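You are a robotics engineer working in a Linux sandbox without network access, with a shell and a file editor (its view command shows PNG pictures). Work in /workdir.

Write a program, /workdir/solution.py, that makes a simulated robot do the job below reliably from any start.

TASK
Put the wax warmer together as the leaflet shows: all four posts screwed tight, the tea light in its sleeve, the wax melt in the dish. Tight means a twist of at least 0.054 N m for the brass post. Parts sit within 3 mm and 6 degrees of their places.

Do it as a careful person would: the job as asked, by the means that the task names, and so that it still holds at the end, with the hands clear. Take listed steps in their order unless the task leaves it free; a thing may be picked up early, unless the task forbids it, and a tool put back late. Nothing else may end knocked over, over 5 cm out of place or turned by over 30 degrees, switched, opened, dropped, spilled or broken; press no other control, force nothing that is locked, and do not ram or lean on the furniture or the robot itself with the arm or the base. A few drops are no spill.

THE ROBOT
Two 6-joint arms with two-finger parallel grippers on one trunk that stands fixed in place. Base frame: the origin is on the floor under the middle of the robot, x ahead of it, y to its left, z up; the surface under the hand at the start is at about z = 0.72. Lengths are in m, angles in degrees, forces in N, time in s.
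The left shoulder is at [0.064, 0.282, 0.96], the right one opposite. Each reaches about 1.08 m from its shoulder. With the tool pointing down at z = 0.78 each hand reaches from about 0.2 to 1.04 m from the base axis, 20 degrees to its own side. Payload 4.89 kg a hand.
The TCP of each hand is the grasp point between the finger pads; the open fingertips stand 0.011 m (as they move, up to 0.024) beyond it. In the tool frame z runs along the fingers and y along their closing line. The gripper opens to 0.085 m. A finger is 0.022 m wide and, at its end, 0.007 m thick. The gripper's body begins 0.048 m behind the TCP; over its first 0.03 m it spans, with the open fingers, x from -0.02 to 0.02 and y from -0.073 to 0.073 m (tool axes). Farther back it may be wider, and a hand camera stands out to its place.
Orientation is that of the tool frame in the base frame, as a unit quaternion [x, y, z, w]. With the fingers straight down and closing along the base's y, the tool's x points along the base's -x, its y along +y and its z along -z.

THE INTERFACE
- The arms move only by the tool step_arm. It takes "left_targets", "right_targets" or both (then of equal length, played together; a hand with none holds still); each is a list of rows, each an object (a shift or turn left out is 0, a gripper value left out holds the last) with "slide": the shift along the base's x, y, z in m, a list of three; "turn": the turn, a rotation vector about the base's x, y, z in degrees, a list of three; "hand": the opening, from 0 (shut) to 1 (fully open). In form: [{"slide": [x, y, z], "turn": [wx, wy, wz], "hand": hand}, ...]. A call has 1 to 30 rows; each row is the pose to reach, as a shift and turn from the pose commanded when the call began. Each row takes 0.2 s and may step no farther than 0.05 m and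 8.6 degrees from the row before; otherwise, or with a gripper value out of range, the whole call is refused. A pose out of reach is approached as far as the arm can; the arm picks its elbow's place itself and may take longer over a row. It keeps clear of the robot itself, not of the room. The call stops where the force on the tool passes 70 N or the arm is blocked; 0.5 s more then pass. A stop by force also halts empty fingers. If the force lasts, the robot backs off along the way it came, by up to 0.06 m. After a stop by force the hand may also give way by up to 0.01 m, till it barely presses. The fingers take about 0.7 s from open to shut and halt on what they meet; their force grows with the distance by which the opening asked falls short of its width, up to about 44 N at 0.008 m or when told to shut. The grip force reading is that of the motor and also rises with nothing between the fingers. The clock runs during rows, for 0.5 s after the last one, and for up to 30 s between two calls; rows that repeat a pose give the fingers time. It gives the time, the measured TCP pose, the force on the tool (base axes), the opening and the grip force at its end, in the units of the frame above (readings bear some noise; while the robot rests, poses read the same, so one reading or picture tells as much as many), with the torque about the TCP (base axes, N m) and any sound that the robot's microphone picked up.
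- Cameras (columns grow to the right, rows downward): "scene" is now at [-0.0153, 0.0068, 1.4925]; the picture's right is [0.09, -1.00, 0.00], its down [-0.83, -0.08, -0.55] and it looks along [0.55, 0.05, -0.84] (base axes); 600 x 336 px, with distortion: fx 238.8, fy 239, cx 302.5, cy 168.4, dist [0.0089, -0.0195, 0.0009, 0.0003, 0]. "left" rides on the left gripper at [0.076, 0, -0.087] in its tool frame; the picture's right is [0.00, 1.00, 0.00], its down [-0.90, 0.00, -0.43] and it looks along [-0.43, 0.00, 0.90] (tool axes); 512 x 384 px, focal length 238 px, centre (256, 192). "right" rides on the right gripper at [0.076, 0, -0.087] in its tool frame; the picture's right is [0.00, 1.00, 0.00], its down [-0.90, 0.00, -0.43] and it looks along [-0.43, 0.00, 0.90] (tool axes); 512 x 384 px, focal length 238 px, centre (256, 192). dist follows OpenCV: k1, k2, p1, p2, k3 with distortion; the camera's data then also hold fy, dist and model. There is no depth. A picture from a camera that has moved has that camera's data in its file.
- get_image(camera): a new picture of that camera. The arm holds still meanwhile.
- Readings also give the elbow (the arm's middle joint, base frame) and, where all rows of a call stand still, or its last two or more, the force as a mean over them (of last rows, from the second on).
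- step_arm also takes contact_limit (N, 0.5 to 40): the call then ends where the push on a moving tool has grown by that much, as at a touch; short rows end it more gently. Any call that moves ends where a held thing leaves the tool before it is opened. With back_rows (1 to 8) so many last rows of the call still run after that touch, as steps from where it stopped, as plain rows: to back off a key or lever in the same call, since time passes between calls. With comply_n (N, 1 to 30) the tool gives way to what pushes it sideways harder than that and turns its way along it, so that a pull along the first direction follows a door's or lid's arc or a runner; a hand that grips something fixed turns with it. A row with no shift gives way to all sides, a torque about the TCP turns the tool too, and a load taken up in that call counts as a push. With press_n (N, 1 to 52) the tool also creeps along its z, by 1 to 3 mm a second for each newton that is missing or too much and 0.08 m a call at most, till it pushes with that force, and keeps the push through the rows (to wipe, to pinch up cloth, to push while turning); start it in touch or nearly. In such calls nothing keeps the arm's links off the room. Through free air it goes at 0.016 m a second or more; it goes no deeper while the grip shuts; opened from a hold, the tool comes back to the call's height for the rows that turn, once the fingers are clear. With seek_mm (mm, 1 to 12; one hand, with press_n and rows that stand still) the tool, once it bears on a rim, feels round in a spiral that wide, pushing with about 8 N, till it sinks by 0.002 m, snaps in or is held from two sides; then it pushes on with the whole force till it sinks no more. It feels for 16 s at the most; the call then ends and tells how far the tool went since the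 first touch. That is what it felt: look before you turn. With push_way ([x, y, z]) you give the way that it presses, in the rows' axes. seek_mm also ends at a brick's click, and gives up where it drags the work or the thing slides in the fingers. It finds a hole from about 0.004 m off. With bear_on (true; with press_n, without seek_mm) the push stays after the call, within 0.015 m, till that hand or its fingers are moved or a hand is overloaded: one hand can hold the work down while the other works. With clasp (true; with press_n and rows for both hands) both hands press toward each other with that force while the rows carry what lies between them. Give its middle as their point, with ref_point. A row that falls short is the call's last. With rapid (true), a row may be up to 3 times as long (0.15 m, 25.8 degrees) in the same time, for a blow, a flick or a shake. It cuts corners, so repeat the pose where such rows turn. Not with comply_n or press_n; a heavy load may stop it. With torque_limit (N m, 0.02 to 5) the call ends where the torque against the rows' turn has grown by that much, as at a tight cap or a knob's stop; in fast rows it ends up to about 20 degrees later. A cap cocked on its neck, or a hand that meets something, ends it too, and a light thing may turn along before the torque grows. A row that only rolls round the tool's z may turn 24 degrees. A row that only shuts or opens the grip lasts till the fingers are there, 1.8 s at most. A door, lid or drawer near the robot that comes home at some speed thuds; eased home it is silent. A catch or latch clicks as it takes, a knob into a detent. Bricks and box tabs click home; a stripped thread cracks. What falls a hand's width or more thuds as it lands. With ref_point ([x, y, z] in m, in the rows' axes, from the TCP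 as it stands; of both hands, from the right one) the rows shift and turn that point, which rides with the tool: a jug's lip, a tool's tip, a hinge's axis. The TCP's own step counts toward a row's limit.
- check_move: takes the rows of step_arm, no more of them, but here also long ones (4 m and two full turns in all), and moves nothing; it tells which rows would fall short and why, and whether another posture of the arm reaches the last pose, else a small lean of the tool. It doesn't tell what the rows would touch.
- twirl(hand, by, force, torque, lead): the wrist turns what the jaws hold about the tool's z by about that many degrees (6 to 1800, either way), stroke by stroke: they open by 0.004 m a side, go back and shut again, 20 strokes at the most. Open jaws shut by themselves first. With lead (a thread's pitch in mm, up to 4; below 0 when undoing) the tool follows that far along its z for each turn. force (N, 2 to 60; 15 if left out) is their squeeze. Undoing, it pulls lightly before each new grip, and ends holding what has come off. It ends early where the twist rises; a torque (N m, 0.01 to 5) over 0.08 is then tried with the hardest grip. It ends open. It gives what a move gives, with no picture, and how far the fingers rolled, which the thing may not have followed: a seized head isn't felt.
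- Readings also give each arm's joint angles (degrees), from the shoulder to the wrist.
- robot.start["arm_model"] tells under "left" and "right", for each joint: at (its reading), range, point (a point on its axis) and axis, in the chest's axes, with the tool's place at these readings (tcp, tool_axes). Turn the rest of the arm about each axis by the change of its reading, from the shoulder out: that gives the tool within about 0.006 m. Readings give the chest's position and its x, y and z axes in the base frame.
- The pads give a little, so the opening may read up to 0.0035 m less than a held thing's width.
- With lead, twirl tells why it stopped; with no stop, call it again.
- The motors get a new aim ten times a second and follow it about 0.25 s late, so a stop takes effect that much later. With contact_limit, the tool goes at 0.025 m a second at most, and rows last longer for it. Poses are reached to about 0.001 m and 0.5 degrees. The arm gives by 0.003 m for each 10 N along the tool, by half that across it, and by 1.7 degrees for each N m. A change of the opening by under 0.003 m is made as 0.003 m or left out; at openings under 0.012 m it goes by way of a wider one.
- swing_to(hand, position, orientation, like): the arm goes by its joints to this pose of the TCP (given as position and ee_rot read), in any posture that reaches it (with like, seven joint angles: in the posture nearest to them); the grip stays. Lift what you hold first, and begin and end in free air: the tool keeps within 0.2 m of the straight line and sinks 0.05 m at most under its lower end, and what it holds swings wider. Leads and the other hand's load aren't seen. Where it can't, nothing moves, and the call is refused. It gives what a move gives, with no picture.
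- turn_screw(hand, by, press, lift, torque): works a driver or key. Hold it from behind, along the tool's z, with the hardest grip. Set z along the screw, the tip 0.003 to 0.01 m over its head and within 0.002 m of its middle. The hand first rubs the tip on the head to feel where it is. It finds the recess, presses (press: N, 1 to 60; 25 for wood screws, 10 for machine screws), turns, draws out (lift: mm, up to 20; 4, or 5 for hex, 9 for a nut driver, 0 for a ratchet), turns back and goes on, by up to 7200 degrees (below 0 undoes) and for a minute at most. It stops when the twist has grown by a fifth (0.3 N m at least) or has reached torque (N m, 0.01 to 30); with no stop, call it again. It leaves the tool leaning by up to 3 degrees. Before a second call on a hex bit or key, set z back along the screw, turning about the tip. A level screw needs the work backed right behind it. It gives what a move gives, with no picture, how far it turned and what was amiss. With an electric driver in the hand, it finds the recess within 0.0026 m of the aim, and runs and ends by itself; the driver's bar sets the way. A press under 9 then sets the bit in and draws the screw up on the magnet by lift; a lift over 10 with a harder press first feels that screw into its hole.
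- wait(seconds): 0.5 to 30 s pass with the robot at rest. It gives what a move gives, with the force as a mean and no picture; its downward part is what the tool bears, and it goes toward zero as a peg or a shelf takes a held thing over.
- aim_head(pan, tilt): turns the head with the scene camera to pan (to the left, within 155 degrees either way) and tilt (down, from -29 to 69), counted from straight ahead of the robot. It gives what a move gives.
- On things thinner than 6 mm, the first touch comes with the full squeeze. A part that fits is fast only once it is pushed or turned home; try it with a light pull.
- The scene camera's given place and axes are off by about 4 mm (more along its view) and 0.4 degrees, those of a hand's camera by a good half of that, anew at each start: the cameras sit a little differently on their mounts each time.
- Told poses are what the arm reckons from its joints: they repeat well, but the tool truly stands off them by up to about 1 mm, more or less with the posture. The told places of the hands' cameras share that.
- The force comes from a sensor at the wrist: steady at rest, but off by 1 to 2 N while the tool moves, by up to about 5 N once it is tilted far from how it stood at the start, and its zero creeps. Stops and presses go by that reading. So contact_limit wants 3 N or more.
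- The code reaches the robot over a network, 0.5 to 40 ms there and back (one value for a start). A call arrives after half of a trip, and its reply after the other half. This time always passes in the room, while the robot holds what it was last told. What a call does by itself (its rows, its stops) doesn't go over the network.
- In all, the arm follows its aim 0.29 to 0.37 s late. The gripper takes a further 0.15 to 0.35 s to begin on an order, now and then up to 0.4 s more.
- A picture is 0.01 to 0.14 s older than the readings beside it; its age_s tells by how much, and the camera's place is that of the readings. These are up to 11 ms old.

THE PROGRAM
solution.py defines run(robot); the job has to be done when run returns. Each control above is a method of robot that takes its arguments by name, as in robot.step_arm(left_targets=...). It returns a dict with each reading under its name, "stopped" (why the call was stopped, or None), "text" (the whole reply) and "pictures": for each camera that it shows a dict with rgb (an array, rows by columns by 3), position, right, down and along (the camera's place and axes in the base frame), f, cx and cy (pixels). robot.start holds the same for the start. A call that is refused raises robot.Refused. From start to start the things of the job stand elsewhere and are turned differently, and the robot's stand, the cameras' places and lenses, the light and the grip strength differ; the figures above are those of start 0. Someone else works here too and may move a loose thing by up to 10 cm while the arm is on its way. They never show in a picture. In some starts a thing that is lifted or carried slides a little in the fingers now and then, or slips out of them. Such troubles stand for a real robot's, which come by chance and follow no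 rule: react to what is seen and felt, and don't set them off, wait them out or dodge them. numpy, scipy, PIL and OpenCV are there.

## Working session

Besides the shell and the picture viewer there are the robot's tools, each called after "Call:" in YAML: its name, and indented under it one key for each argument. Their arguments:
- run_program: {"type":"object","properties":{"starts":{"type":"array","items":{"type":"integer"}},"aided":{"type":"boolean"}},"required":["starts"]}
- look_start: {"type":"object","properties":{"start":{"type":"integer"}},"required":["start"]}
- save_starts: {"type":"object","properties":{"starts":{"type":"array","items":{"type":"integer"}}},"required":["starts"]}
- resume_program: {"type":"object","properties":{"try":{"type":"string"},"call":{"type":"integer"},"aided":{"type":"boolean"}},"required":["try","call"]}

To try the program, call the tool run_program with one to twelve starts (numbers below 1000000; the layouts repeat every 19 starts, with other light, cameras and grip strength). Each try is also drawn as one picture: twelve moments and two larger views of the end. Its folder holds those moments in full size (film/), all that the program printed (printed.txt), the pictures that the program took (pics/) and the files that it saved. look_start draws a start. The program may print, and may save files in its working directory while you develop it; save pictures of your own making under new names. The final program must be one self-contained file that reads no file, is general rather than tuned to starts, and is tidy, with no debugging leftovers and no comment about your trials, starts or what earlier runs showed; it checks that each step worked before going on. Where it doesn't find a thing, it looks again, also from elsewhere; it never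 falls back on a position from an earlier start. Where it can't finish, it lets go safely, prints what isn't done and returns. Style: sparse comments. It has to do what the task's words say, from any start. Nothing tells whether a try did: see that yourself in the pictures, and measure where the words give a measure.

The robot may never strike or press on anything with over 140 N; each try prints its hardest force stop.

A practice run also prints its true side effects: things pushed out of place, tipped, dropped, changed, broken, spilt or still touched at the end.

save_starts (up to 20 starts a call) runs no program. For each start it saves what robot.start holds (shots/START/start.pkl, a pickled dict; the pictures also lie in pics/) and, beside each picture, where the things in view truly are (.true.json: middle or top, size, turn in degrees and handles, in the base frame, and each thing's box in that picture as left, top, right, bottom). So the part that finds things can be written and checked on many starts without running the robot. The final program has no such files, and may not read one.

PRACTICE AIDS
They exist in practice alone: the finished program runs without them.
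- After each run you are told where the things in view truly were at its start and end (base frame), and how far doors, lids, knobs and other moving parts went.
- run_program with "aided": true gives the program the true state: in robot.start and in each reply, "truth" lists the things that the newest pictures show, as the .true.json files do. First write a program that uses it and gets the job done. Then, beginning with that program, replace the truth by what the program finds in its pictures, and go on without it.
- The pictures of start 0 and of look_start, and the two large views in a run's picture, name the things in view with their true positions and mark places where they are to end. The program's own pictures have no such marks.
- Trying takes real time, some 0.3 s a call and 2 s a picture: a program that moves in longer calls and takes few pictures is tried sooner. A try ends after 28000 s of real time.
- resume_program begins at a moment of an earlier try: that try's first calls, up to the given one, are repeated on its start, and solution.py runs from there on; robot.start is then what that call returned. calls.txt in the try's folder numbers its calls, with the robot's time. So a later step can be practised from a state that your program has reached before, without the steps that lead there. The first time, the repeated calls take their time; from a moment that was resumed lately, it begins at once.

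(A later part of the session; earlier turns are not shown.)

```bash
cd /workdir; cat dev/p1_core.py dev/p2_see.py
```

```text
"""Assembles the wax warmer: posts, tea light, sleeve, top ring, dish, wax melt."""
from collections import namedtuple
from contextlib import suppress
from copy import copy
from dataclasses import dataclass, replace
from itertools import chain, product, takewhile

import cv2
import numpy as np
from scipy import ndimage
from scipy.optimize import least_squares
from scipy.spatial.transform import Rotation

UP = np.array([0.0, 0.0, 1.0])
DOWN = np.diag([-1.0, 1.0, -1.0])
QUARTER = np.pi / 2
rad = np.radians


class Trouble(Exception):
    """A step did not work out."""


class NoWay(Trouble):
    """The arm cannot get there, and has not moved."""


def turn(vector):
    return Rotation.from_rotvec(vector).as_matrix()


def spin(angle):
    return turn([0.0, 0.0, angle])


def aim(heading, pitch=0.0):
    """Tool axes: fingers down, camera looking along heading, fingertips swung that way by pitch."""
    return spin(heading) @ turn([0.0, -pitch, 0.0]) @ DOWN


def way(angle):
    return np.stack([np.cos(angle), np.sin(angle), np.zeros_like(angle)], -1)


def bearing(vector):
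    return np.arctan2(vector[..., 1], vector[..., 0])


def wrap(angle, period=2 * np.pi):
    return (angle + period / 2) % period - period / 2


def unit(vector):
    return vector / np.maximum(np.linalg.norm(vector, axis=-1, keepdims=True), 1e-12)


def gap(a, b):
    return float(np.hypot(*(np.asarray(a)[:2] - np.asarray(b)[:2])))


def circle(radius, z, count=12):
    return radius * way(np.arange(count) * 2 * np.pi / count) + z * UP


def lattice(xs, ys, zs):
    return np.stack(np.meshgrid(xs, ys, zs, indexing='ij'), -1).reshape(-1, 3).astype(float)


def ticks(half, step):
    return np.arange(-int(half / step), int(half / step) + 1) * step


def spins(half, step):
    """Rotation vectors about the vertical, up to so many degrees either way."""
    return rad(lattice(0, 0, ticks(half, step)))


def tipped(heading, lean):
    """Axes whose z leans from the vertical toward the heading."""
    return spin(heading) @ turn([0.0, lean, 0.0])


# ---------------------------------------------------------------- the kit (m)

BENCH = 0.72
BASE_RADIUS, BASE_TOP, COLLAR_TOP = 0.0517, 0.020, 0.026
HOLES = circle(0.040, BASE_TOP, 4)
POST_RADIUS, POST_LENGTH, STUD, SHOULDER, STUD_DROP = 0.006, 0.091, 0.008, 0.081, 0.0045
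SLOTS, RACK_TOP = lattice(0, [-0.072, -0.024, 0.024, 0.072], 0.004), 0.028
SHEET = turn([0.0, rad(30), 0.0])
TIGHT = 0.054  # N m

# Colours as log(red / green), log(blue / green) and log brightness against the bench, and their spreads.
CLAY = (0.47, -0.31, 0.0), (0.11, 0.11, 9.0)
WOOD = (0.20, -0.32, 0.0), (0.07, 0.12, 9.0)
AMBER = (0.24, -0.33, 0.0), (0.10, 0.15, 9.0)
BRASS = (0.24, -0.62, 0.0), (0.08, 0.26, 9.0)
PURPLE = (0.20, 0.33, 0.0), (0.09, 0.13, 9.0)
WHITE = (0.025, -0.03, 0.42), (0.05, 0.05, 0.17)
CREAM = (0.03, -0.055, 0.20), (0.025, 0.028, 0.17)

# shape: cylinders (x, y, radius, bottom, top), the flat ones being mere circles.
# face: points that show the colour; around: points that do not.
Model = namedtuple('Model', 'shape colour face around')


def post_shape(x, y, foot, hidden=STUD):
    return [(x, y, 0.0058, foot + hidden, foot + SHOULDER), (x, y, 0.003, foot + SHOULDER, foot + 0.087)]


def sheet_spots(grow):
    """Points on (or, grown, around) the three large clay-coloured pictures of the leaflet."""
    spots = [(-0.1, 0.048, 0.027, 0.027), (0.153, 0.214, 0.036, 0.019), (0.102, 0.068, 0.016, 0.003),
             (0.102, 0.023, 0.016, 0.002)]
    dial = circle(1.0, 0.0)
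    return np.vstack([np.c_[dial[:, 2], y + (a + grow) * dial[:, 0], z + (b + grow) * dial[:, 1]]
                      for y, z, a, b in spots]) @ SHEET.T


MODELS = {
    'base': Model([(0, 0, BASE_RADIUS, 0, BASE_TOP), (0, 0, 0.0225, BASE_TOP, COLLAR_TOP),
                   (0, 0, 0.0205, COLLAR_TOP, COLLAR_TOP)], CLAY,
                  np.vstack([circle(0.045, BASE_TOP), circle(0.008, BASE_TOP)]), circle(0.068, 0.01, 16)),
    'post': Model(post_shape(0, 0, 0) + [(0, 0, 0.0023, 0.0005, STUD), (0, 0, 0.0015, 0.087, POST_LENGTH)], BRASS,
                  lattice(0, 0, np.linspace(0.012, 0.078, 12)), lattice(0, [-0.014, 0.014], np.linspace(0, 0.09, 7))),
    'tea light': Model([(0, 0, 0.019, 0, 0.0157)], WHITE,
                       np.vstack([circle(0.007, 0.016, 6), circle(0.014, 0.016)]), circle(0.028, 0.016, 16)),
    'sleeve': Model([(0, 0, 0.027, 0, 0.046), (0, 0, 0.024, 0.046, 0.046)], AMBER,
                    np.vstack([circle(0.022, 0.038), circle(0.022, 0.02)]), circle(0.05, 0.023, 16)),
    'top ring': Model([(0, 0, BASE_RADIUS, 0, 0.015), (0, 0, 0.0235, 0.015, 0.015)]
                      + [(x, y, 0.0035, 0.015, 0.015) for x, y, _ in HOLES], CLAY,
                      np.vstack([circle(0.031, 0.015), circle(0.046, 0.015)]),
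                      np.vstack([circle(0.066, 0.008), circle(0.005, 0.008)])),
    'dish': Model([(0, 0, 0.029, 0.008, 0.024), (0, 0, 0.0255, 0.024, 0.024)], CREAM,
                  np.vstack([circle(0.01, 0.018, 6), circle(0.026, 0.022, 16)]), circle(0.042, 0.016, 16)),
    'wax melt': Model([(0, 0, 0.0153, 0, 0.02)], PURPLE,
                      np.vstack([circle(0.004, 0.01, 4), circle(0.01, 0.01, 8)]), circle(0.03, 0.01, 16)),
    'rack': Model([], WOOD, lattice([-0.011, 0.0], [-0.088, -0.048, -0.036, 0.0, 0.036, 0.048, 0.088], 0.022),
                  np.vstack([lattice([-0.04, 0.04], np.linspace(-0.09, 0.09, 5), 0.0),
                             lattice([-0.02, -0.01, 0.0], [-0.116, -0.108, 0.125], 0.018)])),
    'leaflet': Model([], CLAY, sheet_spots(0.0), sheet_spots(0.014)),
}

# grip: width between the pads; tips: height of the fingertips on the part; seat: height of its foot when fitted;
# rim: how much higher it rests when it misses its seat.
Part = namedtuple('Part', 'radius height grip tips seat rim')
PARTS = {
    'post': Part(POST_RADIUS, POST_LENGTH, 0.012, 0.054, BASE_TOP - STUD_DROP, STUD_DROP),
    'tea light': Part(0.019, 0.016, 0.038, 0.0072, 0.020, 0.006),
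    'sleeve': Part(0.027, 0.046, 0.054, 0.024, 0.020, 0.006),
    'top ring': Part(0.052, 0.015, 0.031, 0.002, 0.092, 0.010),
    'dish': Part(0.029, 0.024, 0.058, 0.010, 0.099, 0.008),
    'wax melt': Part(0.016, 0.020, 0.032, 0.011, 0.113, 0.010),
}

# thing: the part, turned to suit; position and axes: the tool's in that part's frame;
# width: the opening to go in with; away: the side to come from.
Grasp = namedtuple('Grasp', 'thing position axes grip width away room', defaults=(0.0, UP, 0.0))


# ---------------------------------------------------------------- seeing

SEEN, SURE = 0.45, 0.6  # shares of a thing's edges that a picture bears out


@dataclass
class Thing:
    model: Model
    position: np.ndarray
    axes: np.ndarray
    support: float = 0.0

    @property
    def yaw(self):
        return float(bearing(self.axes[:, 0]))

    @property
    def upright(self):
        return self.axes[2, 2] > 0.9

    @property
    def middle(self):
        return self.at(self.model.face.mean(0))

    def at(self, local):
        return self.position + np.asarray(local, float) @ self.axes.T

    def moved(self, change):
        """Shifted by the first three numbers and turned about its middle by the last three."""
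        twist = turn(change[3:])
        return Thing(self.model, self.middle + change[:3] - twist @ (self.middle - self.position), twist @ self.axes)


def camera_pose(picture):
    axes = np.array([picture[key] for key in ('right', 'down', 'along')], float).T
    return np.array(picture['position'], float), Rotation.from_matrix(axes).as_matrix()


class View:
    """One picture; blockers are spheres (x, y, z, radius) that stand in its way."""
    EDGE = 0.025

    def __init__(self, picture, pose=None, blockers=()):
        self.position, self.axes = pose or camera_pose(picture)
        self.focal = np.array([picture['f'], picture.get('fy', picture['f'])], float)
        self.centre = np.array([picture['cx'], picture['cy']], float) - 0.5
        self.dist = np.array(picture.get('dist', np.zeros(5)), float)
        rgb = cv2.GaussianBlur(np.asarray(picture['rgb'], np.float32)[..., :3], (0, 0), 0.6) + 6
        self.clear = np.zeros(rgb.shape[:2], np.float32)
        self.clear[4:-4, 4:-4] = 1
        for sphere in blockers:
            self.hide(sphere[:3] + circle(sphere[3], 0.0) @ self.axes.T)

        opponent = rgb @ np.array([[0.33, 1.2, 0.6], [0.34, -1.2, 0.6], [0.33, 0, -1.2]], np.float32)
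        level = cv2.GaussianBlur(opponent[..., 0], (0, 0), 5)[..., None] + 15
        self.slopes = [cv2.Scharr(opponent, -1, *order, scale=1 / 32) / level for order in ((1, 0), (0, 1))]
        grain = ((self.slopes[0] + 1j * self.slopes[1]) ** 2).sum(-1)
        grain /= np.abs(grain) + self.EDGE ** 2
        self.grain = np.dstack([grain.real, grain.imag]).astype(np.float32)

        self.tint = np.log(rgb) @ np.array([[1, 0, 1 / 3], [-1, -1, 1 / 3], [0, 1, 1 / 3]], np.float32)
        bench = self.read(self.tint, self.project(lattice(np.arange(0.3, 0.8, 0.01), np.arange(-0.4, 0.4, 0.01), BENCH)))
        grey = bench[(np.hypot(bench[:, 0], bench[:, 1]) < 0.2) & (bench[:, 2] > 4.2)]
        if len(grey):
            self.tint -= np.median(grey, axis=0)

    def hide(self, corners):
        corners = corners[(corners - self.position) @ self.axes[:, 2] > 0.005]
        if len(corners) > 2:
            cv2.fillConvexPoly(self.clear, cv2.convexHull(self.project(corners).round().astype(np.int32)), 0)

    def project(self, points):
        local = (points - self.position) @ self.axes
        flat = local[..., :2] / np.maximum(local[..., 2:], 1e-3)
        k1, k2, p1, p2, k3 = self.dist
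        x, y, r2 = flat[..., 0], flat[..., 1], np.minimum((flat ** 2).sum(-1), 2.5)
        bent = flat * (1 + r2 * (k1 + r2 * (k2 + r2 * k3)))[..., None]
        bent += np.stack([2 * p1 * x * y + p2 * (r2 + 2 * x * x), p1 * (r2 + 2 * y * y) + 2 * p2 * x * y], -1)
        return np.clip(bent * self.focal + self.centre, -1e4, 1e4)

    @staticmethod
    def read(image, pixels):
        grid = np.ascontiguousarray(pixels.reshape(len(pixels), -1, 2), np.float32)
        return cv2.remap(image, grid, None, cv2.INTER_LINEAR).reshape(pixels.shape[:-1] + image.shape[2:])

    def likeness(self, model, positions, axes):
        """How well the colours suit the model at each position, from 0 to 1."""
        if len(positions) > 20000:
            return np.concatenate([self.likeness(model, some, axes) for some in np.array_split(positions, 2)])
        pixels = [self.project(positions[:, None] + points @ axes.T) for points in (model.face, model.around)]
        tints, seen = ([self.read(image, each) for each in pixels] for image in (self.tint, self.clear))
        ground = np.median(np.where(seen[1][..., None] > 0, tints[1], 0), axis=1, keepdims=True)
        colour, spread = model.colour
        colour = colour + np.clip(ground, [-0.04, -0.04, -1], [0.04, 0.04, 1])
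        face, around = ((np.exp(-0.5 * (((tint - colour) / spread) ** 2).sum(-1)) * mask).sum(1)
                        / np.maximum(mask.sum(1), 0.7 * mask.shape[1]) for tint, mask in zip(tints, seen))
        return face * (1 - around) ** 2

    def votes(self, colour, points):
        """Whether each point shows the colour (1), does not (-9) or is out of sight (0)."""
        match = ndimage.binary_closing((((self.tint - colour[0]) / colour[1]) ** 2).sum(-1) < 1.9, iterations=2)
        return self.read(np.where(match, 1, -9).astype(np.float32) * self.clear, self.project(points))

    def outline(self, thing, cover=()):
        """The thing's visible edges: points, their pixels and their normals in the picture."""
        eye = (self.position - thing.position) @ thing.axes
        step = 2.2 * np.linalg.norm(eye) / self.focal[0]
        points, tangents = [], []
        for x, y, radius, bottom, top in thing.model.shape:
            angles = np.linspace(0, 2 * np.pi, max(12, int(np.sqrt(radius * 0.012) * 2 * np.pi / step)), endpoint=False)
            for z in {bottom, top}:
                points.append(radius * way(angles) + [x, y, z])
                tangents.append(way(angles + np.pi / 2))
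            heights = np.arange(bottom + step, top - step / 2, 1.5 * step)
            toward = eye - [x, y, 0]
            half = np.arccos(min(1.0, radius / max(np.hypot(*toward[:2]), 1e-6)))
            for side in (-half, half):
                points.append(radius * way(bearing(toward) + side) + [x, y, 0] + heights[:, None] * UP)
                tangents.append(np.tile(UP, (len(heights), 1)))
        points, tangents = thing.at(np.vstack(points)), np.vstack(tangents) @ thing.axes.T
        keep = self.read(self.clear, self.project(points)) > 0.5
        for other in (thing, *cover):
            keep &= ~self.behind(other, points)
        points, tangents = points[keep], tangents[keep]
        pixels = self.project(points)
        along = unit(self.project(points + 1e-4 * tangents) - pixels)
        return points, pixels, along[:, ::-1] * [1, -1]

    def behind(self, thing, points):
        local = (points - thing.position) @ thing.axes
        rays = (self.position - thing.position) @ thing.axes - local
        rays[:, 2] += 1e-9
        hidden = np.zeros(len(points), bool)
        for x, y, radius, bottom, top in thing.model.shape:
            if top > bottom:
                ends = np.sort((np.array([bottom + 1e-4, top - 1e-4]) - local[:, 2:]) / rays[:, 2:], axis=1)
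                first, last, out = np.maximum(ends[:, 0], 0), np.minimum(ends[:, 1], 1), local[:, :2] - [x, y]
                nearest = np.clip(-(out * rays[:, :2]).sum(1) / ((rays[:, :2] ** 2).sum(1) + 1e-12), first, last)
                hidden |= (first < last) & (np.hypot(*(out + nearest[:, None] * rays[:, :2]).T) < 0.985 * radius)
        return hidden

    def edges(self, pixels, normals, reach):
        """For each sample: how far along its normal the picture's edge lies, and how clear that is."""
        offsets = np.arange(-reach - 0.5, reach + 0.6, 0.5)
        grid = pixels[:, None] + offsets[:, None] * normals[:, None]
        slope = sum(self.read(self.slopes[k], grid) * normals[:, None, k:k + 1] for k in (0, 1))
        profile = np.linalg.norm(slope, axis=-1)
        before, peak, after = profile[:, :-2], profile[:, 1:-1], profile[:, 2:]
        clear = np.where((peak >= before) & (peak > after), peak ** 2 / (peak ** 2 + self.EDGE ** 2), 0)
        best = np.arange(len(pixels)), np.argmax(clear * np.exp(-(offsets[1:-1] / reach) ** 2), axis=1)
        shift = 0.25 * (after - before)[best] / np.maximum((2 * peak - before - after)[best], 1e-6)
        return offsets[1:-1][best[1]] + np.clip(shift, -0.25, 0.25), clear[best]

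    def agreement(self, thing, shifts, cover):
        """How well the picture's edges run along the thing's, for each shift of it."""
        points, _, normals = self.outline(thing, cover)
        if len(points) < 12:
            return np.zeros(len(shifts))
        double = np.c_[normals[:, 0] ** 2 - normals[:, 1] ** 2, 2 * normals[:, 0] * normals[:, 1]]
        return np.concatenate([(self.read(self.grain, self.project(points + some[:, None])) * double).sum(-1).mean(1)
                               for some in np.array_split(shifts, 1 + len(shifts) // 500)])

    def pulls(self, thing, reach, cover):
        """For each edge sample: its miss in pixels, its clearness, and its rate with each way that the thing can move."""
        points, pixels, normals = self.outline(thing, cover)
        if not len(points):
            return np.zeros((0, 8))
        local = (points - thing.position) @ thing.axes
        rates = [((self.project(thing.moved(1e-4 * nudge).at(local)) - pixels) * normals).sum(1) / 1e-4
                 for nudge in np.eye(6)]
        return np.stack([*self.edges(pixels, normals, reach), *rates], 1)


def spot(views, model, places, attitudes=None, count=4):
    """The likeliest poses by colour, well apart; an attitude is a set of axes with the height of the middle."""
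    middle = model.face.mean(0)
    attitudes = attitudes or [(np.eye(3), middle[2])]
    starts = [places + height * UP - axes @ middle for axes, height in attitudes]
    scores = np.array([np.mean([view.likeness(model, start, axes) for view in views], axis=0)
                       for start, (axes, _) in zip(starts, attitudes)])
    found = []
    while len(found) < count and scores.max() > 0.1:
        k, n = np.unravel_index(scores.argmax(), scores.shape)
        found.append(Thing(model, starts[k][n], attitudes[k][0], float(scores[k, n])))
        scores[:, np.linalg.norm(places - places[n], axis=1) < 0.04] = 0
    return found


def scan(views, thing, reach, turns=spins(0, 1), cover=(), rise=0.0):
    """The thing at that turn and shift, within reach sideways and rise upward, at which its edges agree best."""
    step = max(0.0008, 1.2 * np.linalg.norm(views[0].position - thing.position) / views[0].focal[0])
    shifts = lattice(ticks(reach, step), ticks(reach, step), ticks(rise, 2 * step))
    scores = np.array([sum(view.agreement(thing.moved([0, 0, 0, *twist]), shifts, cover) for view in views)
                       for twist in turns])
    k, n = np.unravel_index(scores.argmax(), scores.shape)
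    return thing.moved([*shifts[n], *turns[k]])


def fit(views, thing, rise=0.0003, tilt=0.0001, cover=()):
    """Draws the thing onto the pictures' edges; rise and tilt say how far its height and its lean are in doubt."""
    change, prior = np.zeros(6), 1 / np.square([0.01, 0.01, rise, tilt, tilt, 0.2])
    fitted = thing.moved(change)
    for reach, soft in ((2.5, 1.5), (2.0, 1.0), (1.5, 0.6), (1.5, 0.5), (1.5, 0.5)):
        pulls = np.vstack([view.pulls(fitted, reach, cover) for view in views])
        if len(pulls) < 12:
            return fitted
        misses, clear, rates = pulls[:, 0], pulls[:, 1], pulls[:, 2:]
        weighted = rates.T * clear / (1 + (misses / soft) ** 2)
        change += np.linalg.solve(weighted @ rates + np.diag(prior), weighted @ misses - prior * change)
        fitted = thing.moved(change)
    fitted.support = float(np.mean(clear * (np.abs(misses) < 0.8)))
    return fitted


def shows_colour(views, thing):
    """Whether any picture shows the thing's hue where it is taken to be, in light or shade."""
    colour, spread = thing.model.colour
    plain = thing.model._replace(colour=(colour, (1.3 * spread[0], 1.3 * spread[1], 9.0)), around=thing.model.around + 9)
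    return max(view.likeness(plain, thing.position[None], thing.axes)[0] for view in views) > 0.2


def carve_posts(views, xs, ys, zs):
    """Likely poses of a post in any attitude: the big lumps of this grid that look like brass from all sides."""
    grid = lattice(xs, ys, zs).reshape(len(xs), -1, 3)
    solid = sum(view.votes(BRASS, grid) for view in views) > 1.5
    labels = ndimage.label(solid.reshape(len(xs), len(ys), len(zs)))[0].reshape(solid.shape)
    found = []
    for label in np.argsort(-np.bincount(labels.ravel())[1:])[:3] + 1:
        lump = grid[labels == label]
        if len(lump) * (xs[1] - xs[0]) ** 3 > 1e-6:
            along = np.linalg.svd(lump - lump.mean(0), full_matrices=False)[2][0]
            found.append(Thing(MODELS['post'], lump.mean(0) - POST_LENGTH / 2 * along,
                               tipped(bearing(along), np.arccos(along[2]))))
    return found


def right_way_round(views, post, cover):
    """The post or its reverse; the threaded stud is the darker end."""
    ends = post.at([lattice(0, [-0.0008, 0.0008], [z - 0.001, z + 0.001]) for z in (STUD - 0.004, SHOULDER + 0.004)])
    stud, pin = np.mean([view.read(view.tint, view.project(ends))[..., 2].mean(1) for view in views], axis=0)
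    reverse = fit(views, post.moved([0, 0, 0, *np.pi * post.axes[:, 1]]), cover=cover)
    post = fit(views, post, cover=cover)
    return post if pin - stud + 3 * (post.support - reverse.support) + post.axes[2, 2] ** 5 > 0 else reverse


def calibrate(sightings):
    """The hand camera's offset on its mount, from fits of one resting thing; also the thing's place and the misfit."""
    def misfit(unknown):
        errors = list(unknown[:6] / ([0.004, 0.004, 0.005] + [rad(0.4)] * 3))
        for view, thing in sightings:
            twist = view.axes @ turn(unknown[3:6]) @ view.axes.T
            place = view.position + view.axes @ unknown[:3] + twist @ (thing.position - view.position)
            yaw = bearing(twist @ thing.axes[:, 0])
            errors += [*(place - unknown[6:9]) / 0.0004, wrap(yaw - unknown[9], np.pi / 2) / rad(0.15)]
        return errors

    first = sightings[0][1]
    result = least_squares(misfit, np.r_[np.zeros(6), first.position, first.yaw], x_scale=0.001)
    return result.x[:6], Thing(first.model, result.x[6:9], spin(result.x[9])), np.abs(result.fun).max()
```

```bash
cd /workdir; cat dev/p3_arm.py dev/p4_bench.py
```

```text
# ---------------------------------------------------------------- moving

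class Obstacles:
    """Boxes (middle, axes, half sizes) and upright cylinders (x, y, radius, top) over the bench."""

    def __init__(self, floor, boxes=(), cylinders=()):
        self.floor, self.boxes, self.cylinders = floor, list(boxes), list(cylinders)

    def distance(self, points):
        nearest = np.ones(points.shape[:-1])
        for middle, axes, half in self.boxes:
            out = np.abs((points - middle) @ axes) - half
            nearest = np.minimum(nearest, np.linalg.norm(np.maximum(out, 0), axis=-1) + np.minimum(out.max(-1), 0))
        for x, y, radius, top in self.cylinders:
            side, over = np.hypot(points[..., 0] - x, points[..., 1] - y) - radius, points[..., 2] - top
            outside = np.hypot(np.maximum(side, 0), np.maximum(over, 0))
            nearest = np.minimum(nearest, outside + np.minimum(np.maximum(side, over), 0))
        return nearest


def tip_reach(width):
    """How far the fingertips stand beyond the TCP at this opening."""
    return np.sqrt(0.057 ** 2 - (width / 2 - 0.005) ** 2) - 0.033


def hand_spheres(width):
    """Spheres (x, y, z, radius) in the tool frame; the first twelve are the fingers."""
    tip, half = tip_reach(width), width / 2
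    pairs = [(x, s) for x in (-1, 1) for s in (-1, 1)]
    spheres = [(0.007 * x, s * (half + 0.004), tip - 0.004, 0.0045) for x, s in pairs]
    spheres += [(0.005 * x, s * (half + 0.007), tip - back, 0.008) for x, s in pairs for back in (0.015, 0.029)]
    knee, hip = np.array([half + 0.024, tip - 0.049]), np.array([0.053 + 0.1 * width, -0.064 - 0.25 * width])
    for y, z in (knee, (knee + hip) / 2, hip, (half + 0.004, tip - 0.048)):
        spheres += [(0.009 * x, s * y, z, 0.012) for x, s in pairs]
    spheres += [(0, y, -0.073, 0.025) for y in (-0.02, 0.02)]
    spheres += [(0, 0, z, 0.041) for z in (-0.118, -0.15, -0.18, -0.21)] + [(0, 0, -0.255, 0.052)]
    spheres += [(x, y, -0.098, 0.018) for x in (0.087, -0.042) for y in (-0.012, 0.012)] + [(0.056, 0, -0.113, 0.012)]
    return np.array(spheres)


class Arm:
    UPPER, FORE, ASIDE, WRIST, TOOL = 0.425, 0.392, 0.134, 0.1, 0.242
    LINK_RADII = np.repeat([0.067, 0.052], [15, 4])

    def __init__(self, robot, name):
        self.robot, self.name, self.state = robot, name, robot.start
        self.side = 1 if name == 'right' else -1
        self.root = np.array([0.06, -0.42 * self.side, 0.96])
        self.load = np.zeros((0, 4))

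    def call(self, control, **arguments):
        self.state = getattr(self.robot, control)(**arguments)
        return self.state

    def rows(self, rows, **options):
        return self.call('step_arm', **{self.name + '_targets': rows}, **options)

    def reading(self, name):
        return self.state[f'{self.name}_{name}']

    @property
    def position(self):
        return np.array(self.reading('position'), float)

    @property
    def axes(self):
        return Rotation.from_quat(self.reading('ee_rot')).as_matrix()

    @property
    def width(self):
        return self.reading('gripper_width')

    def posture(self, positions, axes):
        """For each pose: reach to spare, swing and roll angles, and points along the arm."""
        tool = axes[:, :, 2]
        wrist = positions - self.TOOL * tool
        out = wrist - self.root
        span = np.maximum(np.hypot(out[:, 0], out[:, 1]), self.ASIDE + 1e-6)
        swing = bearing(out) - self.side * np.arcsin(self.ASIDE / span)
        ahead, left = way(swing), way(swing + np.pi / 2)
        link = unit(np.cross(tool, left))
        bend = wrist - self.WRIST * link
        far, high = ((bend - self.root) * ahead).sum(1), bend[:, 2] - self.root[2]
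        stretch = np.hypot(far, high)
        lift = np.arctan2(high, far) + np.arccos(
            np.clip((self.UPPER ** 2 + stretch ** 2 - self.FORE ** 2) / (2 * self.UPPER * stretch), -1, 1))
        elbow = self.root + self.UPPER * (np.cos(lift)[:, None] * ahead + np.sin(lift)[:, None] * UP)
        roll = np.arctan2((np.cross(-axes[:, :, 0], link) * tool).sum(1), (-axes[:, :, 0] * link).sum(1))
        spare = np.minimum(self.UPPER + self.FORE - 0.004 - stretch, np.minimum(span - 0.2, stretch - 0.2))
        spare = np.minimum(spare, (rad(168) - np.abs(roll)) * 0.1)
        end = bend - self.side * self.ASIDE * left
        points = [elbow + (end - elbow) * t for t in np.linspace(0, 1, 15)]
        points += [(end + bend) / 2, bend, bend - 0.02 * link, (bend + wrist) / 2]
        return spare, swing, roll, np.stack(points, 1)

    def clearance(self, obstacles, positions, axes, width, load=None):
        """Free space round arm, hand and load at each pose, -1 out of reach; a link's overlap counts five times."""
        positions, axes = np.reshape(positions, (-1, 3)), np.reshape(axes, (-1, 3, 3))
        spare, _, _, links = self.posture(positions, axes)
        hand = hand_spheres(width)
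        spheres = np.vstack([hand, self.load if load is None else load])
        points = np.concatenate([positions[:, None] + np.einsum('nij,mj->nmi', axes, spheres[:, :3]), links], 1)
        radii = np.concatenate([spheres[:, 3], self.LINK_RADII])
        may_go_low = np.zeros(len(radii))
        may_go_low[:12] = may_go_low[len(hand):len(spheres)] = 0.03
        free = np.minimum(obstacles.distance(points), points[..., 2] - obstacles.floor + may_go_low) - radii
        free[:, len(spheres):] *= np.where(free[:, len(spheres):] < 0, 5, 1)
        return np.where(spare > 0, free.min(1), -1.0)

    def unfold(self, position, axes):
        """A pose as position, lean and heading, the heading counted so that the wrist stays within its turn."""
        tool = axes[:, 2]
        lean = unit(np.cross(-UP, tool)) * np.arccos(np.clip(-tool[2], -1, 1))
        _, swing, roll, _ = self.posture(position[None], axes[None])
        near = swing[0] + roll[0]
        return np.r_[position, lean[:2], near + wrap(bearing(-(turn(-lean) @ axes)[:, 0]) - near)]

    @staticmethod
    def between(start, end, step, angle):
        change = end - start
        swing = np.hypot(change[3], change[4]) + abs(change[5]) / (1 if np.abs(change[:5]).max() > 0.004 else 2)
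        count = int(max(1, np.ceil(np.linalg.norm(change[:3]) / step), np.ceil(swing / angle)))
        path = start + change * np.linspace(0, 1, count + 1)[:, None]
        zero = np.zeros(len(path))
        return path[:, :3], turn(np.c_[path[:, 3:5], zero]) @ turn(np.c_[zero, zero, path[:, 5]]) @ DOWN

    def route(self, obstacles, position, axes, width, margin=0.015):
        """Waypoints of a free path; near its ends it may be as tight as they are."""
        start, goal = self.unfold(self.position, self.axes), self.unfold(position, axes)
        ends = self.clearance(obstacles, [self.position, position], [self.axes, axes], width)
        if ends[1] < -0.5:
            raise NoWay('a place is out of reach')

        def free(a, b):
            positions, frames = self.between(a, b, 0.012, rad(6))
            need = margin
            for end, room in zip((start, goal), ends):
                need = np.minimum(need, room - 0.002 + 0.2 * np.linalg.norm(positions - end[:3], axis=1))
            return (self.clearance(obstacles, positions, frames, width) >= np.maximum(need, -0.5))[1:].all()

        random = np.random.default_rng(0)
        options = [[]]
        for rise in (0.02, 0.05, 0.09):
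            high = max(start[2], goal[2]) + rise
            options.append([np.r_[end[:2], high, end[3:]] for end in (start, goal)])
        for spread in np.linspace(0.3, 2.0, 400):
            shares = np.sort(random.uniform(size=random.integers(1, 4)))
            jitter = spread * random.normal(size=(len(shares), 6)) * [0.06, 0.06, 0.04, 0.2, 0.2, 0.4]
            jitter[:, 2] = np.abs(jitter[:, 2])
            options.append(list(start + shares[:, None] * (goal - start) + jitter))
        for vias in options:
            stops = [start, *vias, goal]
            if all(free(a, b) for a, b in zip(stops, stops[1:])):
                return stops
        raise NoWay('there is no free path')

    def along(self, stops, step, angle):
        """The poses from the first waypoint on, in steps of at most this size."""
        legs = [self.between(a, b, step, angle) for a, b in zip(stops, stops[1:])]
        return [(self.position, self.axes)] + [pose for leg in legs for pose in list(zip(*leg))[1:]]

    @staticmethod
    def row(start, end):
        twist = Rotation.from_matrix(end[1] @ start[1].T).as_rotvec(degrees=True)
        return {'slide': (end[0] - start[0]).tolist(), 'turn': twist.tolist()}

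    def reaches(self, positions, axes):
        """Whether the robot's own body lets the tool get to these places."""
        stops = [self.unfold(self.position, self.axes)] + [self.unfold(position, axes) for position in positions]
        start, *poses = self.along(stops, 0.1, rad(25))
        reply = self.robot.check_move(**{self.name + '_targets': [self.row(start, pose) for pose in poses]})
        return 'fall short' not in reply['text']

    def follow(self, stops, step=0.03, hand=None, **options):
        """Runs through the waypoints; gives the reason of a stop, if any."""
        start, *poses = self.along(stops, step, rad(8))
        poses += [poses[-1]] * 2
        while poses:
            rows = list(takewhile(lambda row: np.linalg.norm(row['turn']) < 160, (self.row(start, pose) for pose in poses[:30])))
            start, poses = poses[len(rows) - 1], poses[len(rows):]
            if hand is not None:
                rows[0]['hand'] = min(1.0, hand / 0.085)
            if self.rows(rows, **options)['stopped']:
                return self.state['stopped']
        return None

    def line(self, position, axes=None, **options):
        axes = self.axes if axes is None else axes
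        return self.follow([self.unfold(self.position, self.axes), self.unfold(position, axes)], **options)

    def travel(self, obstacles, position, axes, hand=None):
        """Goes to the pose by a free path, feeling its way if there is barely room there."""
        width = max(self.width, hand or 0)
        care = {'contact_limit': 12} if self.clearance(obstacles, position, axes, width) < 0.001 else {}
        stops = self.route(obstacles, position, axes, width)
        if self.follow(stops, step=0.025 if len(self.load) else 0.04, hand=hand, **care):
            raise Trouble(self.state['stopped'])

    def settle(self, position, axes):
        for _ in range(3):
            off = Rotation.from_matrix(axes @ self.axes.T).magnitude()
            if np.linalg.norm(position - self.position) < 0.00035 and off < rad(0.3):
                break
            self.line(position, axes, step=0.01)
        if np.linalg.norm(position - self.position) > 0.003:
            raise Trouble('the arm falls short')

    def touch(self, position, axes=None, step=0.0015, force=4):
        """Creeps toward the position; tells whether something was met."""
        return bool(self.line(position, axes, step=step, contact_limit=force)) or 'leant on' in self.state['text']

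    def weight(self):
        return -self.call('wait', seconds=0.5)[self.name + '_ft_force'][2]

    def stir(self):
        """Bears down lightly while going round in a tiny circle, so that a part on the edge of its seat slips in."""
        path = 0.0013 * way(np.arange(14) * np.pi / 4) * np.minimum(1, np.arange(1, 15) / 4)[:, None]
        self.rows([{'slide': shift} for shift in path.tolist() + [[0, 0, 0]] * 3], press_n=3.5, push_way=[0, 0, -1])

    def open(self, width):
        self.rows([{'hand': min(1.0, width / 0.085)}])

    def close(self):
        self.rows([{'hand': 0.0}])
        return self.width


# ---------------------------------------------------------------- the bench

# The fixed surroundings, as boxes (middle, half sizes) from the rack, which is screwed to the bench.
SURROUNDINGS = [((0.0, 0.0, 0.0), (0.016, 0.096, RACK_TOP)),
                ((0.0, 0.462, 0.28), (0.23, 0.3, 1.0)),
                ((-0.28, 0.457, -0.17), (0.06, 0.3, 0.5)),
                ((0.35, 0.0, 0.28), (0.1, 2.0, 1.0)),
                ((0.016, -0.72, 0.0), (0.06, 0.1, 0.08)),
                ((-0.17, -0.74, 0.0), (0.085, 0.1, 0.045)),
                ((-0.215, -0.6, 0.0), (0.026, 0.036, 0.033))]
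SHELF_FRONT = (-0.21, 0.462, 0.28), (0.013, 0.3, 1.0)
LEAFLET = (0.014, 0.0, 0.149), (0.022, 0.21, 0.149)  # in the axes of its sheet
BENCH_TOP = (-0.315, 0.2), (-0.66, 0.13)
SCREWED_IN = BASE_TOP - STUD


class Bench:
    """What is known of the room and of the state of the work."""

    def __init__(self):
        self.floor = BENCH
        self.rack = self.leaflet = self.base = None
        self.stock = list(range(len(SLOTS)))  # the rack's slots that hold a post
        self.posts = {}  # for each filled hole, the height of the post's foot
        self.fitted = []
        self.loose = {}
        self.astray = {}  # where each part was last that may now lie anyhow
        self.letdowns = []  # places where a part only seemed to be

    def places(self, step, inset=0.0):
        xs, ys = (np.arange(low + inset, high - inset, step) for low, high in BENCH_TOP)
        return lattice(self.rack.position[0] + xs, self.rack.position[1] + ys, self.floor)

    def filled_rack(self, *more):
        shape = [(x, y, 0.0063, RACK_TOP, RACK_TOP) for x, y, _ in SLOTS]
        for slot in (*self.stock, *more):
            shape += post_shape(*SLOTS[slot], hidden=RACK_TOP - SLOTS[slot, 2])
        return replace(self.rack, model=MODELS['rack']._replace(shape=shape))

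    def warmer(self):
        """The base with all that has been put on it."""
        model = MODELS['top ring' if 'top ring' in self.fitted else 'base']
        lift = PARTS['top ring'].seat * ('top ring' in self.fitted) * UP
        shape = list(MODELS['base'].shape)
        for hole, (x, y, z) in enumerate(HOLES):
            if hole in self.posts:
                shape += post_shape(x, y, self.posts[hole])
            else:
                shape += [(x, y, radius, z + 0.0002, z + 0.0002) for radius in (0.0025, 0.005)]
        for name in self.fitted:
            seat = PARTS[name].seat
            shape += [(x, y, radius, bottom + seat, top + seat) for x, y, radius, bottom, top in MODELS[name].shape]
        return replace(self.base, model=Model(shape, CLAY, circle(0.045, 0.018, 16) + lift, model.around[:12] + lift))

    def free_holes(self):
        return [hole for hole in range(len(HOLES)) if hole not in self.posts]

    def seat(self, name, hole=None):
        place = HOLES[hole] * [1, 1, 0] if name == 'post' else np.zeros(3)
        return Thing(MODELS[name], self.base.at(place + PARTS[name].seat * UP), self.base.axes)

    def obstacles(self, skip=None):
        boxes, cylinders = [], []
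        if self.rack:
            boxes += [(self.rack.position + middle, np.eye(3), np.array(half)) for middle, half in SURROUNDINGS]
            cylinders += [(*self.rack.at(SLOTS[slot])[:2], POST_RADIUS, self.floor + SLOTS[slot, 2] + POST_LENGTH)
                          for slot in self.stock]
        if self.leaflet:
            middle, half = np.array(LEAFLET)
            boxes.append((self.leaflet.at(SHEET @ middle), self.leaflet.axes @ SHEET, half))
        for name, thing in self.loose.items():
            if name != skip:
                part = PARTS[name]
                half = np.array([part.radius, part.radius, part.height / 2])
                if thing.upright:
                    cylinders.append((*thing.position[:2], part.radius, thing.position[2] + part.height))
                else:
                    boxes.append((thing.at(half * UP), thing.axes, half))
        if self.base:
            cylinders += [(*self.base.at(HOLES[hole])[:2], POST_RADIUS, self.floor + foot + POST_LENGTH)
                          for hole, foot in self.posts.items()]
            if skip != 'base':
                cylinders.append((*self.base.position[:2], BASE_RADIUS, self.floor + BASE_TOP))
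                cylinders += [(*self.base.position[:2], PARTS[name].radius, self.floor + PARTS[name].seat + PARTS[name].height)
                              for name in self.fitted]
        return Obstacles(self.floor, boxes, cylinders)

    def mask(self, view, things):
        """The picture without the leaflet, the rack and these things, which could be taken for a loose part."""
        view = copy(view)
        view.clear = view.clear.copy()
        view.hide(self.leaflet.at(lattice(0, [-0.21, 0.21], [0.02, 0.3]) @ SHEET.T))
        view.hide(self.rack.at(lattice([-0.018, 0.018], [-0.1, 0.1], [0, RACK_TOP])))
        for thing in (self.filled_rack(), *things):
            for x, y, radius, bottom, top in thing.model.shape:
                view.hide(thing.at(np.vstack([circle(radius + 0.002, z) for z in (bottom, top + 0.003)]) + [x, y, 0]))
        return view

    def lookalikes(self, name):
        """The known things that have nearly the colour of this part."""
        if name != 'post':
            return [thing for other, thing in self.loose.items() if other != name] + [self.warmer()] * (name in ('sleeve', 'top ring'))
        shape = [piece for hole, foot in self.posts.items() for piece in post_shape(*HOLES[hole, :2], foot)]
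        posts = replace(self.base, model=MODELS['post']._replace(shape=shape))
        return [posts] + [thing for other, thing in self.loose.items() if other == 'sleeve']

    def guesses(self, name, view):
        """Where the thing may stand upright on the bench, the likeliest place first."""
        found = []
        for guess in spot([view], MODELS[name], self.places(0.004), count=3):
            thing = fit([view], scan([view], guess, 0.012, spins(45 * (name in ('base', 'top ring')), 9)))
            thing.support *= guess.support * 0.4 ** sum(gap(place, thing.position) < 0.02 for place in self.letdowns)
            if all(other == name or gap(known.position, thing.position) > 0.025 or known.support < thing.support
                   for other, known in self.loose.items()):
                found.append(thing)
        return sorted(found, key=lambda thing: -thing.support)

    def survey(self, view):
        """Notes where the loose parts stand; gives the names of those that the picture shows."""
        view, seen = self.mask(view, [self.warmer()] if self.base else []), []
        for name in reversed(PARTS):
            if name != 'post' and name not in self.fitted and name not in self.astray:
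                for guess in self.guesses(name, view)[:1]:
                    if guess.support > 0.2 and self.may_lie(name, guess):
                        self.loose[name] = guess
                        seen.append(name)
        return seen

    def rests(self, name):
        """The attitudes in which the part can rest on the bench, each with the height of its middle."""
        middle = MODELS[name].face.mean(0)[2]
        headings = [] if name in ('top ring', 'dish') else rad(np.arange(0, 180 if name == 'post' else 360, 15.0))
        return [(np.eye(3), middle)] + [(tipped(heading, QUARTER), PARTS[name].radius) for heading in headings]

    def cover(self):
        """All that stands for good and may hide a part."""
        block = [(0, y, 0.016, 0, RACK_TOP) for y in ticks(0.081, 0.016)]
        return [self.warmer(), self.filled_rack(), replace(self.rack, model=MODELS['rack']._replace(shape=block))]

    def in_seat(self, name, views):
        """The part as the pictures show it in its seat; None if they do not bear that out."""
        warmer = self.warmer()
        for hole in self.free_holes() if name == 'post' else [None]:
            thing = fit(views, scan(views, self.seat(name, hole), 0.008, cover=[warmer]), 0.002, 0.05, [warmer])
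            if thing.support > SEEN + 0.08 * (name == 'post') and (name in ('post', 'sleeve') or shows_colour(views, thing)):
                return thing
        return None

    def make_out(self, name, views, place):
        """The part's pose, however it lies about this place, from pictures taken all round it."""
        model, cover = MODELS[name], self.cover()
        masked = [self.mask(view, self.lookalikes(name)) for view in views]
        if name == 'post':
            grid = [centre + ticks(half, 0.002) for centre, half in zip((*place[:2], self.floor + 0.045), (0.12, 0.12, 0.065))]
            guesses = carve_posts(masked, *grid)
            if 'sleeve' in self.loose and gap(place, self.loose['sleeve'].position) < 0.1:
                rim = self.floor + PARTS['sleeve'].height + 0.002
                guesses += carve_posts([self.mask(view, self.lookalikes(name)[:1]) for view in views], *grid[:2], grid[2][grid[2] > rim])
            guesses += [Thing(model, self.rack.at(SLOTS[slot]), np.eye(3)) for slot in range(len(SLOTS))
                        if slot not in self.stock and gap(place, self.rack.at(SLOTS[slot])) < 0.06]
        else:
            level = lattice(place[0] + ticks(0.08, 0.005), place[1] + ticks(0.08, 0.005), self.floor)
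            raised = np.vstack([level + height * UP for height in np.arange(0, PARTS[name].seat + 0.02, 0.007)])
            raised = raised[self.obstacles(name).distance(raised + model.face.mean(0)) > -0.003]
            guesses = spot(masked, model, raised, count=2)
            for blot in spot(masked, model, level, self.rests(name), 1):
                rests = [Thing(model, np.r_[blot.middle[:2], self.floor + height] - axes @ model.face.mean(0), axes)
                         for axes, height in self.rests(name)]
                guesses.append(max((fit(views, scan(views, rest, 0.015, cover=cover), cover=cover) for rest in rests),
                                   key=lambda thing: thing.support))
            if gap(place, self.base.position) < 0.08:
                guesses.append(self.seat(name))
                if name == 'top ring':
                    guesses += self.hung_rings(views)
        leans = rad(lattice(ticks(2, 1), ticks(2, 1), 0)) * (4 if name == 'post' else 10)
        fits = []
        for guess in guesses:
            thing = scan(views, guess, 0.01, leans @ guess.axes.T, cover, rise=0.008)
            if name == 'top ring':
                thing = scan(views, thing, 0.002, spins(45, 3) @ thing.axes.T, cover)
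            fits.append(fit(views, thing, 0.005, 0.2, cover))
            for level in self.levelled(name, fits[-1]):
                fits.append(fit(views, scan(views, level, 0.006, spins(4, 2), cover), cover=cover))
                fits[-1].support += 0.06
        found = max((thing for thing in fits if self.may_lie(name, thing) and shows_colour(views, thing)),
                    key=lambda thing: thing.support, default=None)
        if found and name == 'post':
            found = right_way_round(views, found, cover)
        return found

    def hung_rings(self, views):
        """Likely poses of the top ring if it hangs askew on the posts."""
        places = self.base.position + lattice(ticks(0.06, 0.008), ticks(0.06, 0.008), np.arange(0.044, 0.11, 0.008))
        slants = [(tipped(*rad(pair)), 0.007) for pair in product(range(0, 360, 20), (20, 40, 60))]
        return spot(views, MODELS['top ring'], places, slants, 2)

    def may_lie(self, name, thing):
        """Whether the part could have come to rest like this."""
        part, props = PARTS[name], [RACK_TOP]
        ends = thing.at([[0, 0, 0], [0, 0, part.height]])
        bottom = ends[:, 2].min() - part.radius * np.hypot(*thing.axes[:2, 2]) - self.floor
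        if self.base and gap(thing.middle, self.base.position) < 0.06:
            props.append(part.seat + part.rim)
            if ends[:, 2].mean() - self.floor < BASE_TOP - 0.003 and gap(thing.middle, self.base.position) < BASE_RADIUS:
                return False
        props += [PARTS[other].height for other, each in self.loose.items()
                  if other != name and gap(thing.middle, each.position) < PARTS[other].radius + 0.005]
        on_bench = all(low < offset < high for offset, (low, high) in zip(thing.middle - self.rack.position, BENCH_TOP))
        return on_bench and -0.01 < bottom < max(props) + 0.005

    def levelled(self, name, thing):
        """The poses close to this one in which the part would rest squarely on the bench or in its seat."""
        part, along = PARTS[name], thing.axes[:, 2]
        rests = [(UP * np.sign(along[2]), height + part.height / 2) for height in (0.0, part.seat)]
        rests.append((unit(along * [1, 1, 0]), part.radius))
        for direction, height in rests:
            centre = thing.at(part.height / 2 * UP)
            if direction @ along > 0.96 and abs(centre[2] - self.floor - height) < 0.006:
                axes = turn(unit(np.cross(along, direction)) * np.arccos(min(1.0, direction @ along))) @ thing.axes
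                yield Thing(thing.model, np.r_[centre[:2], self.floor + height] - part.height / 2 * direction, axes)
```

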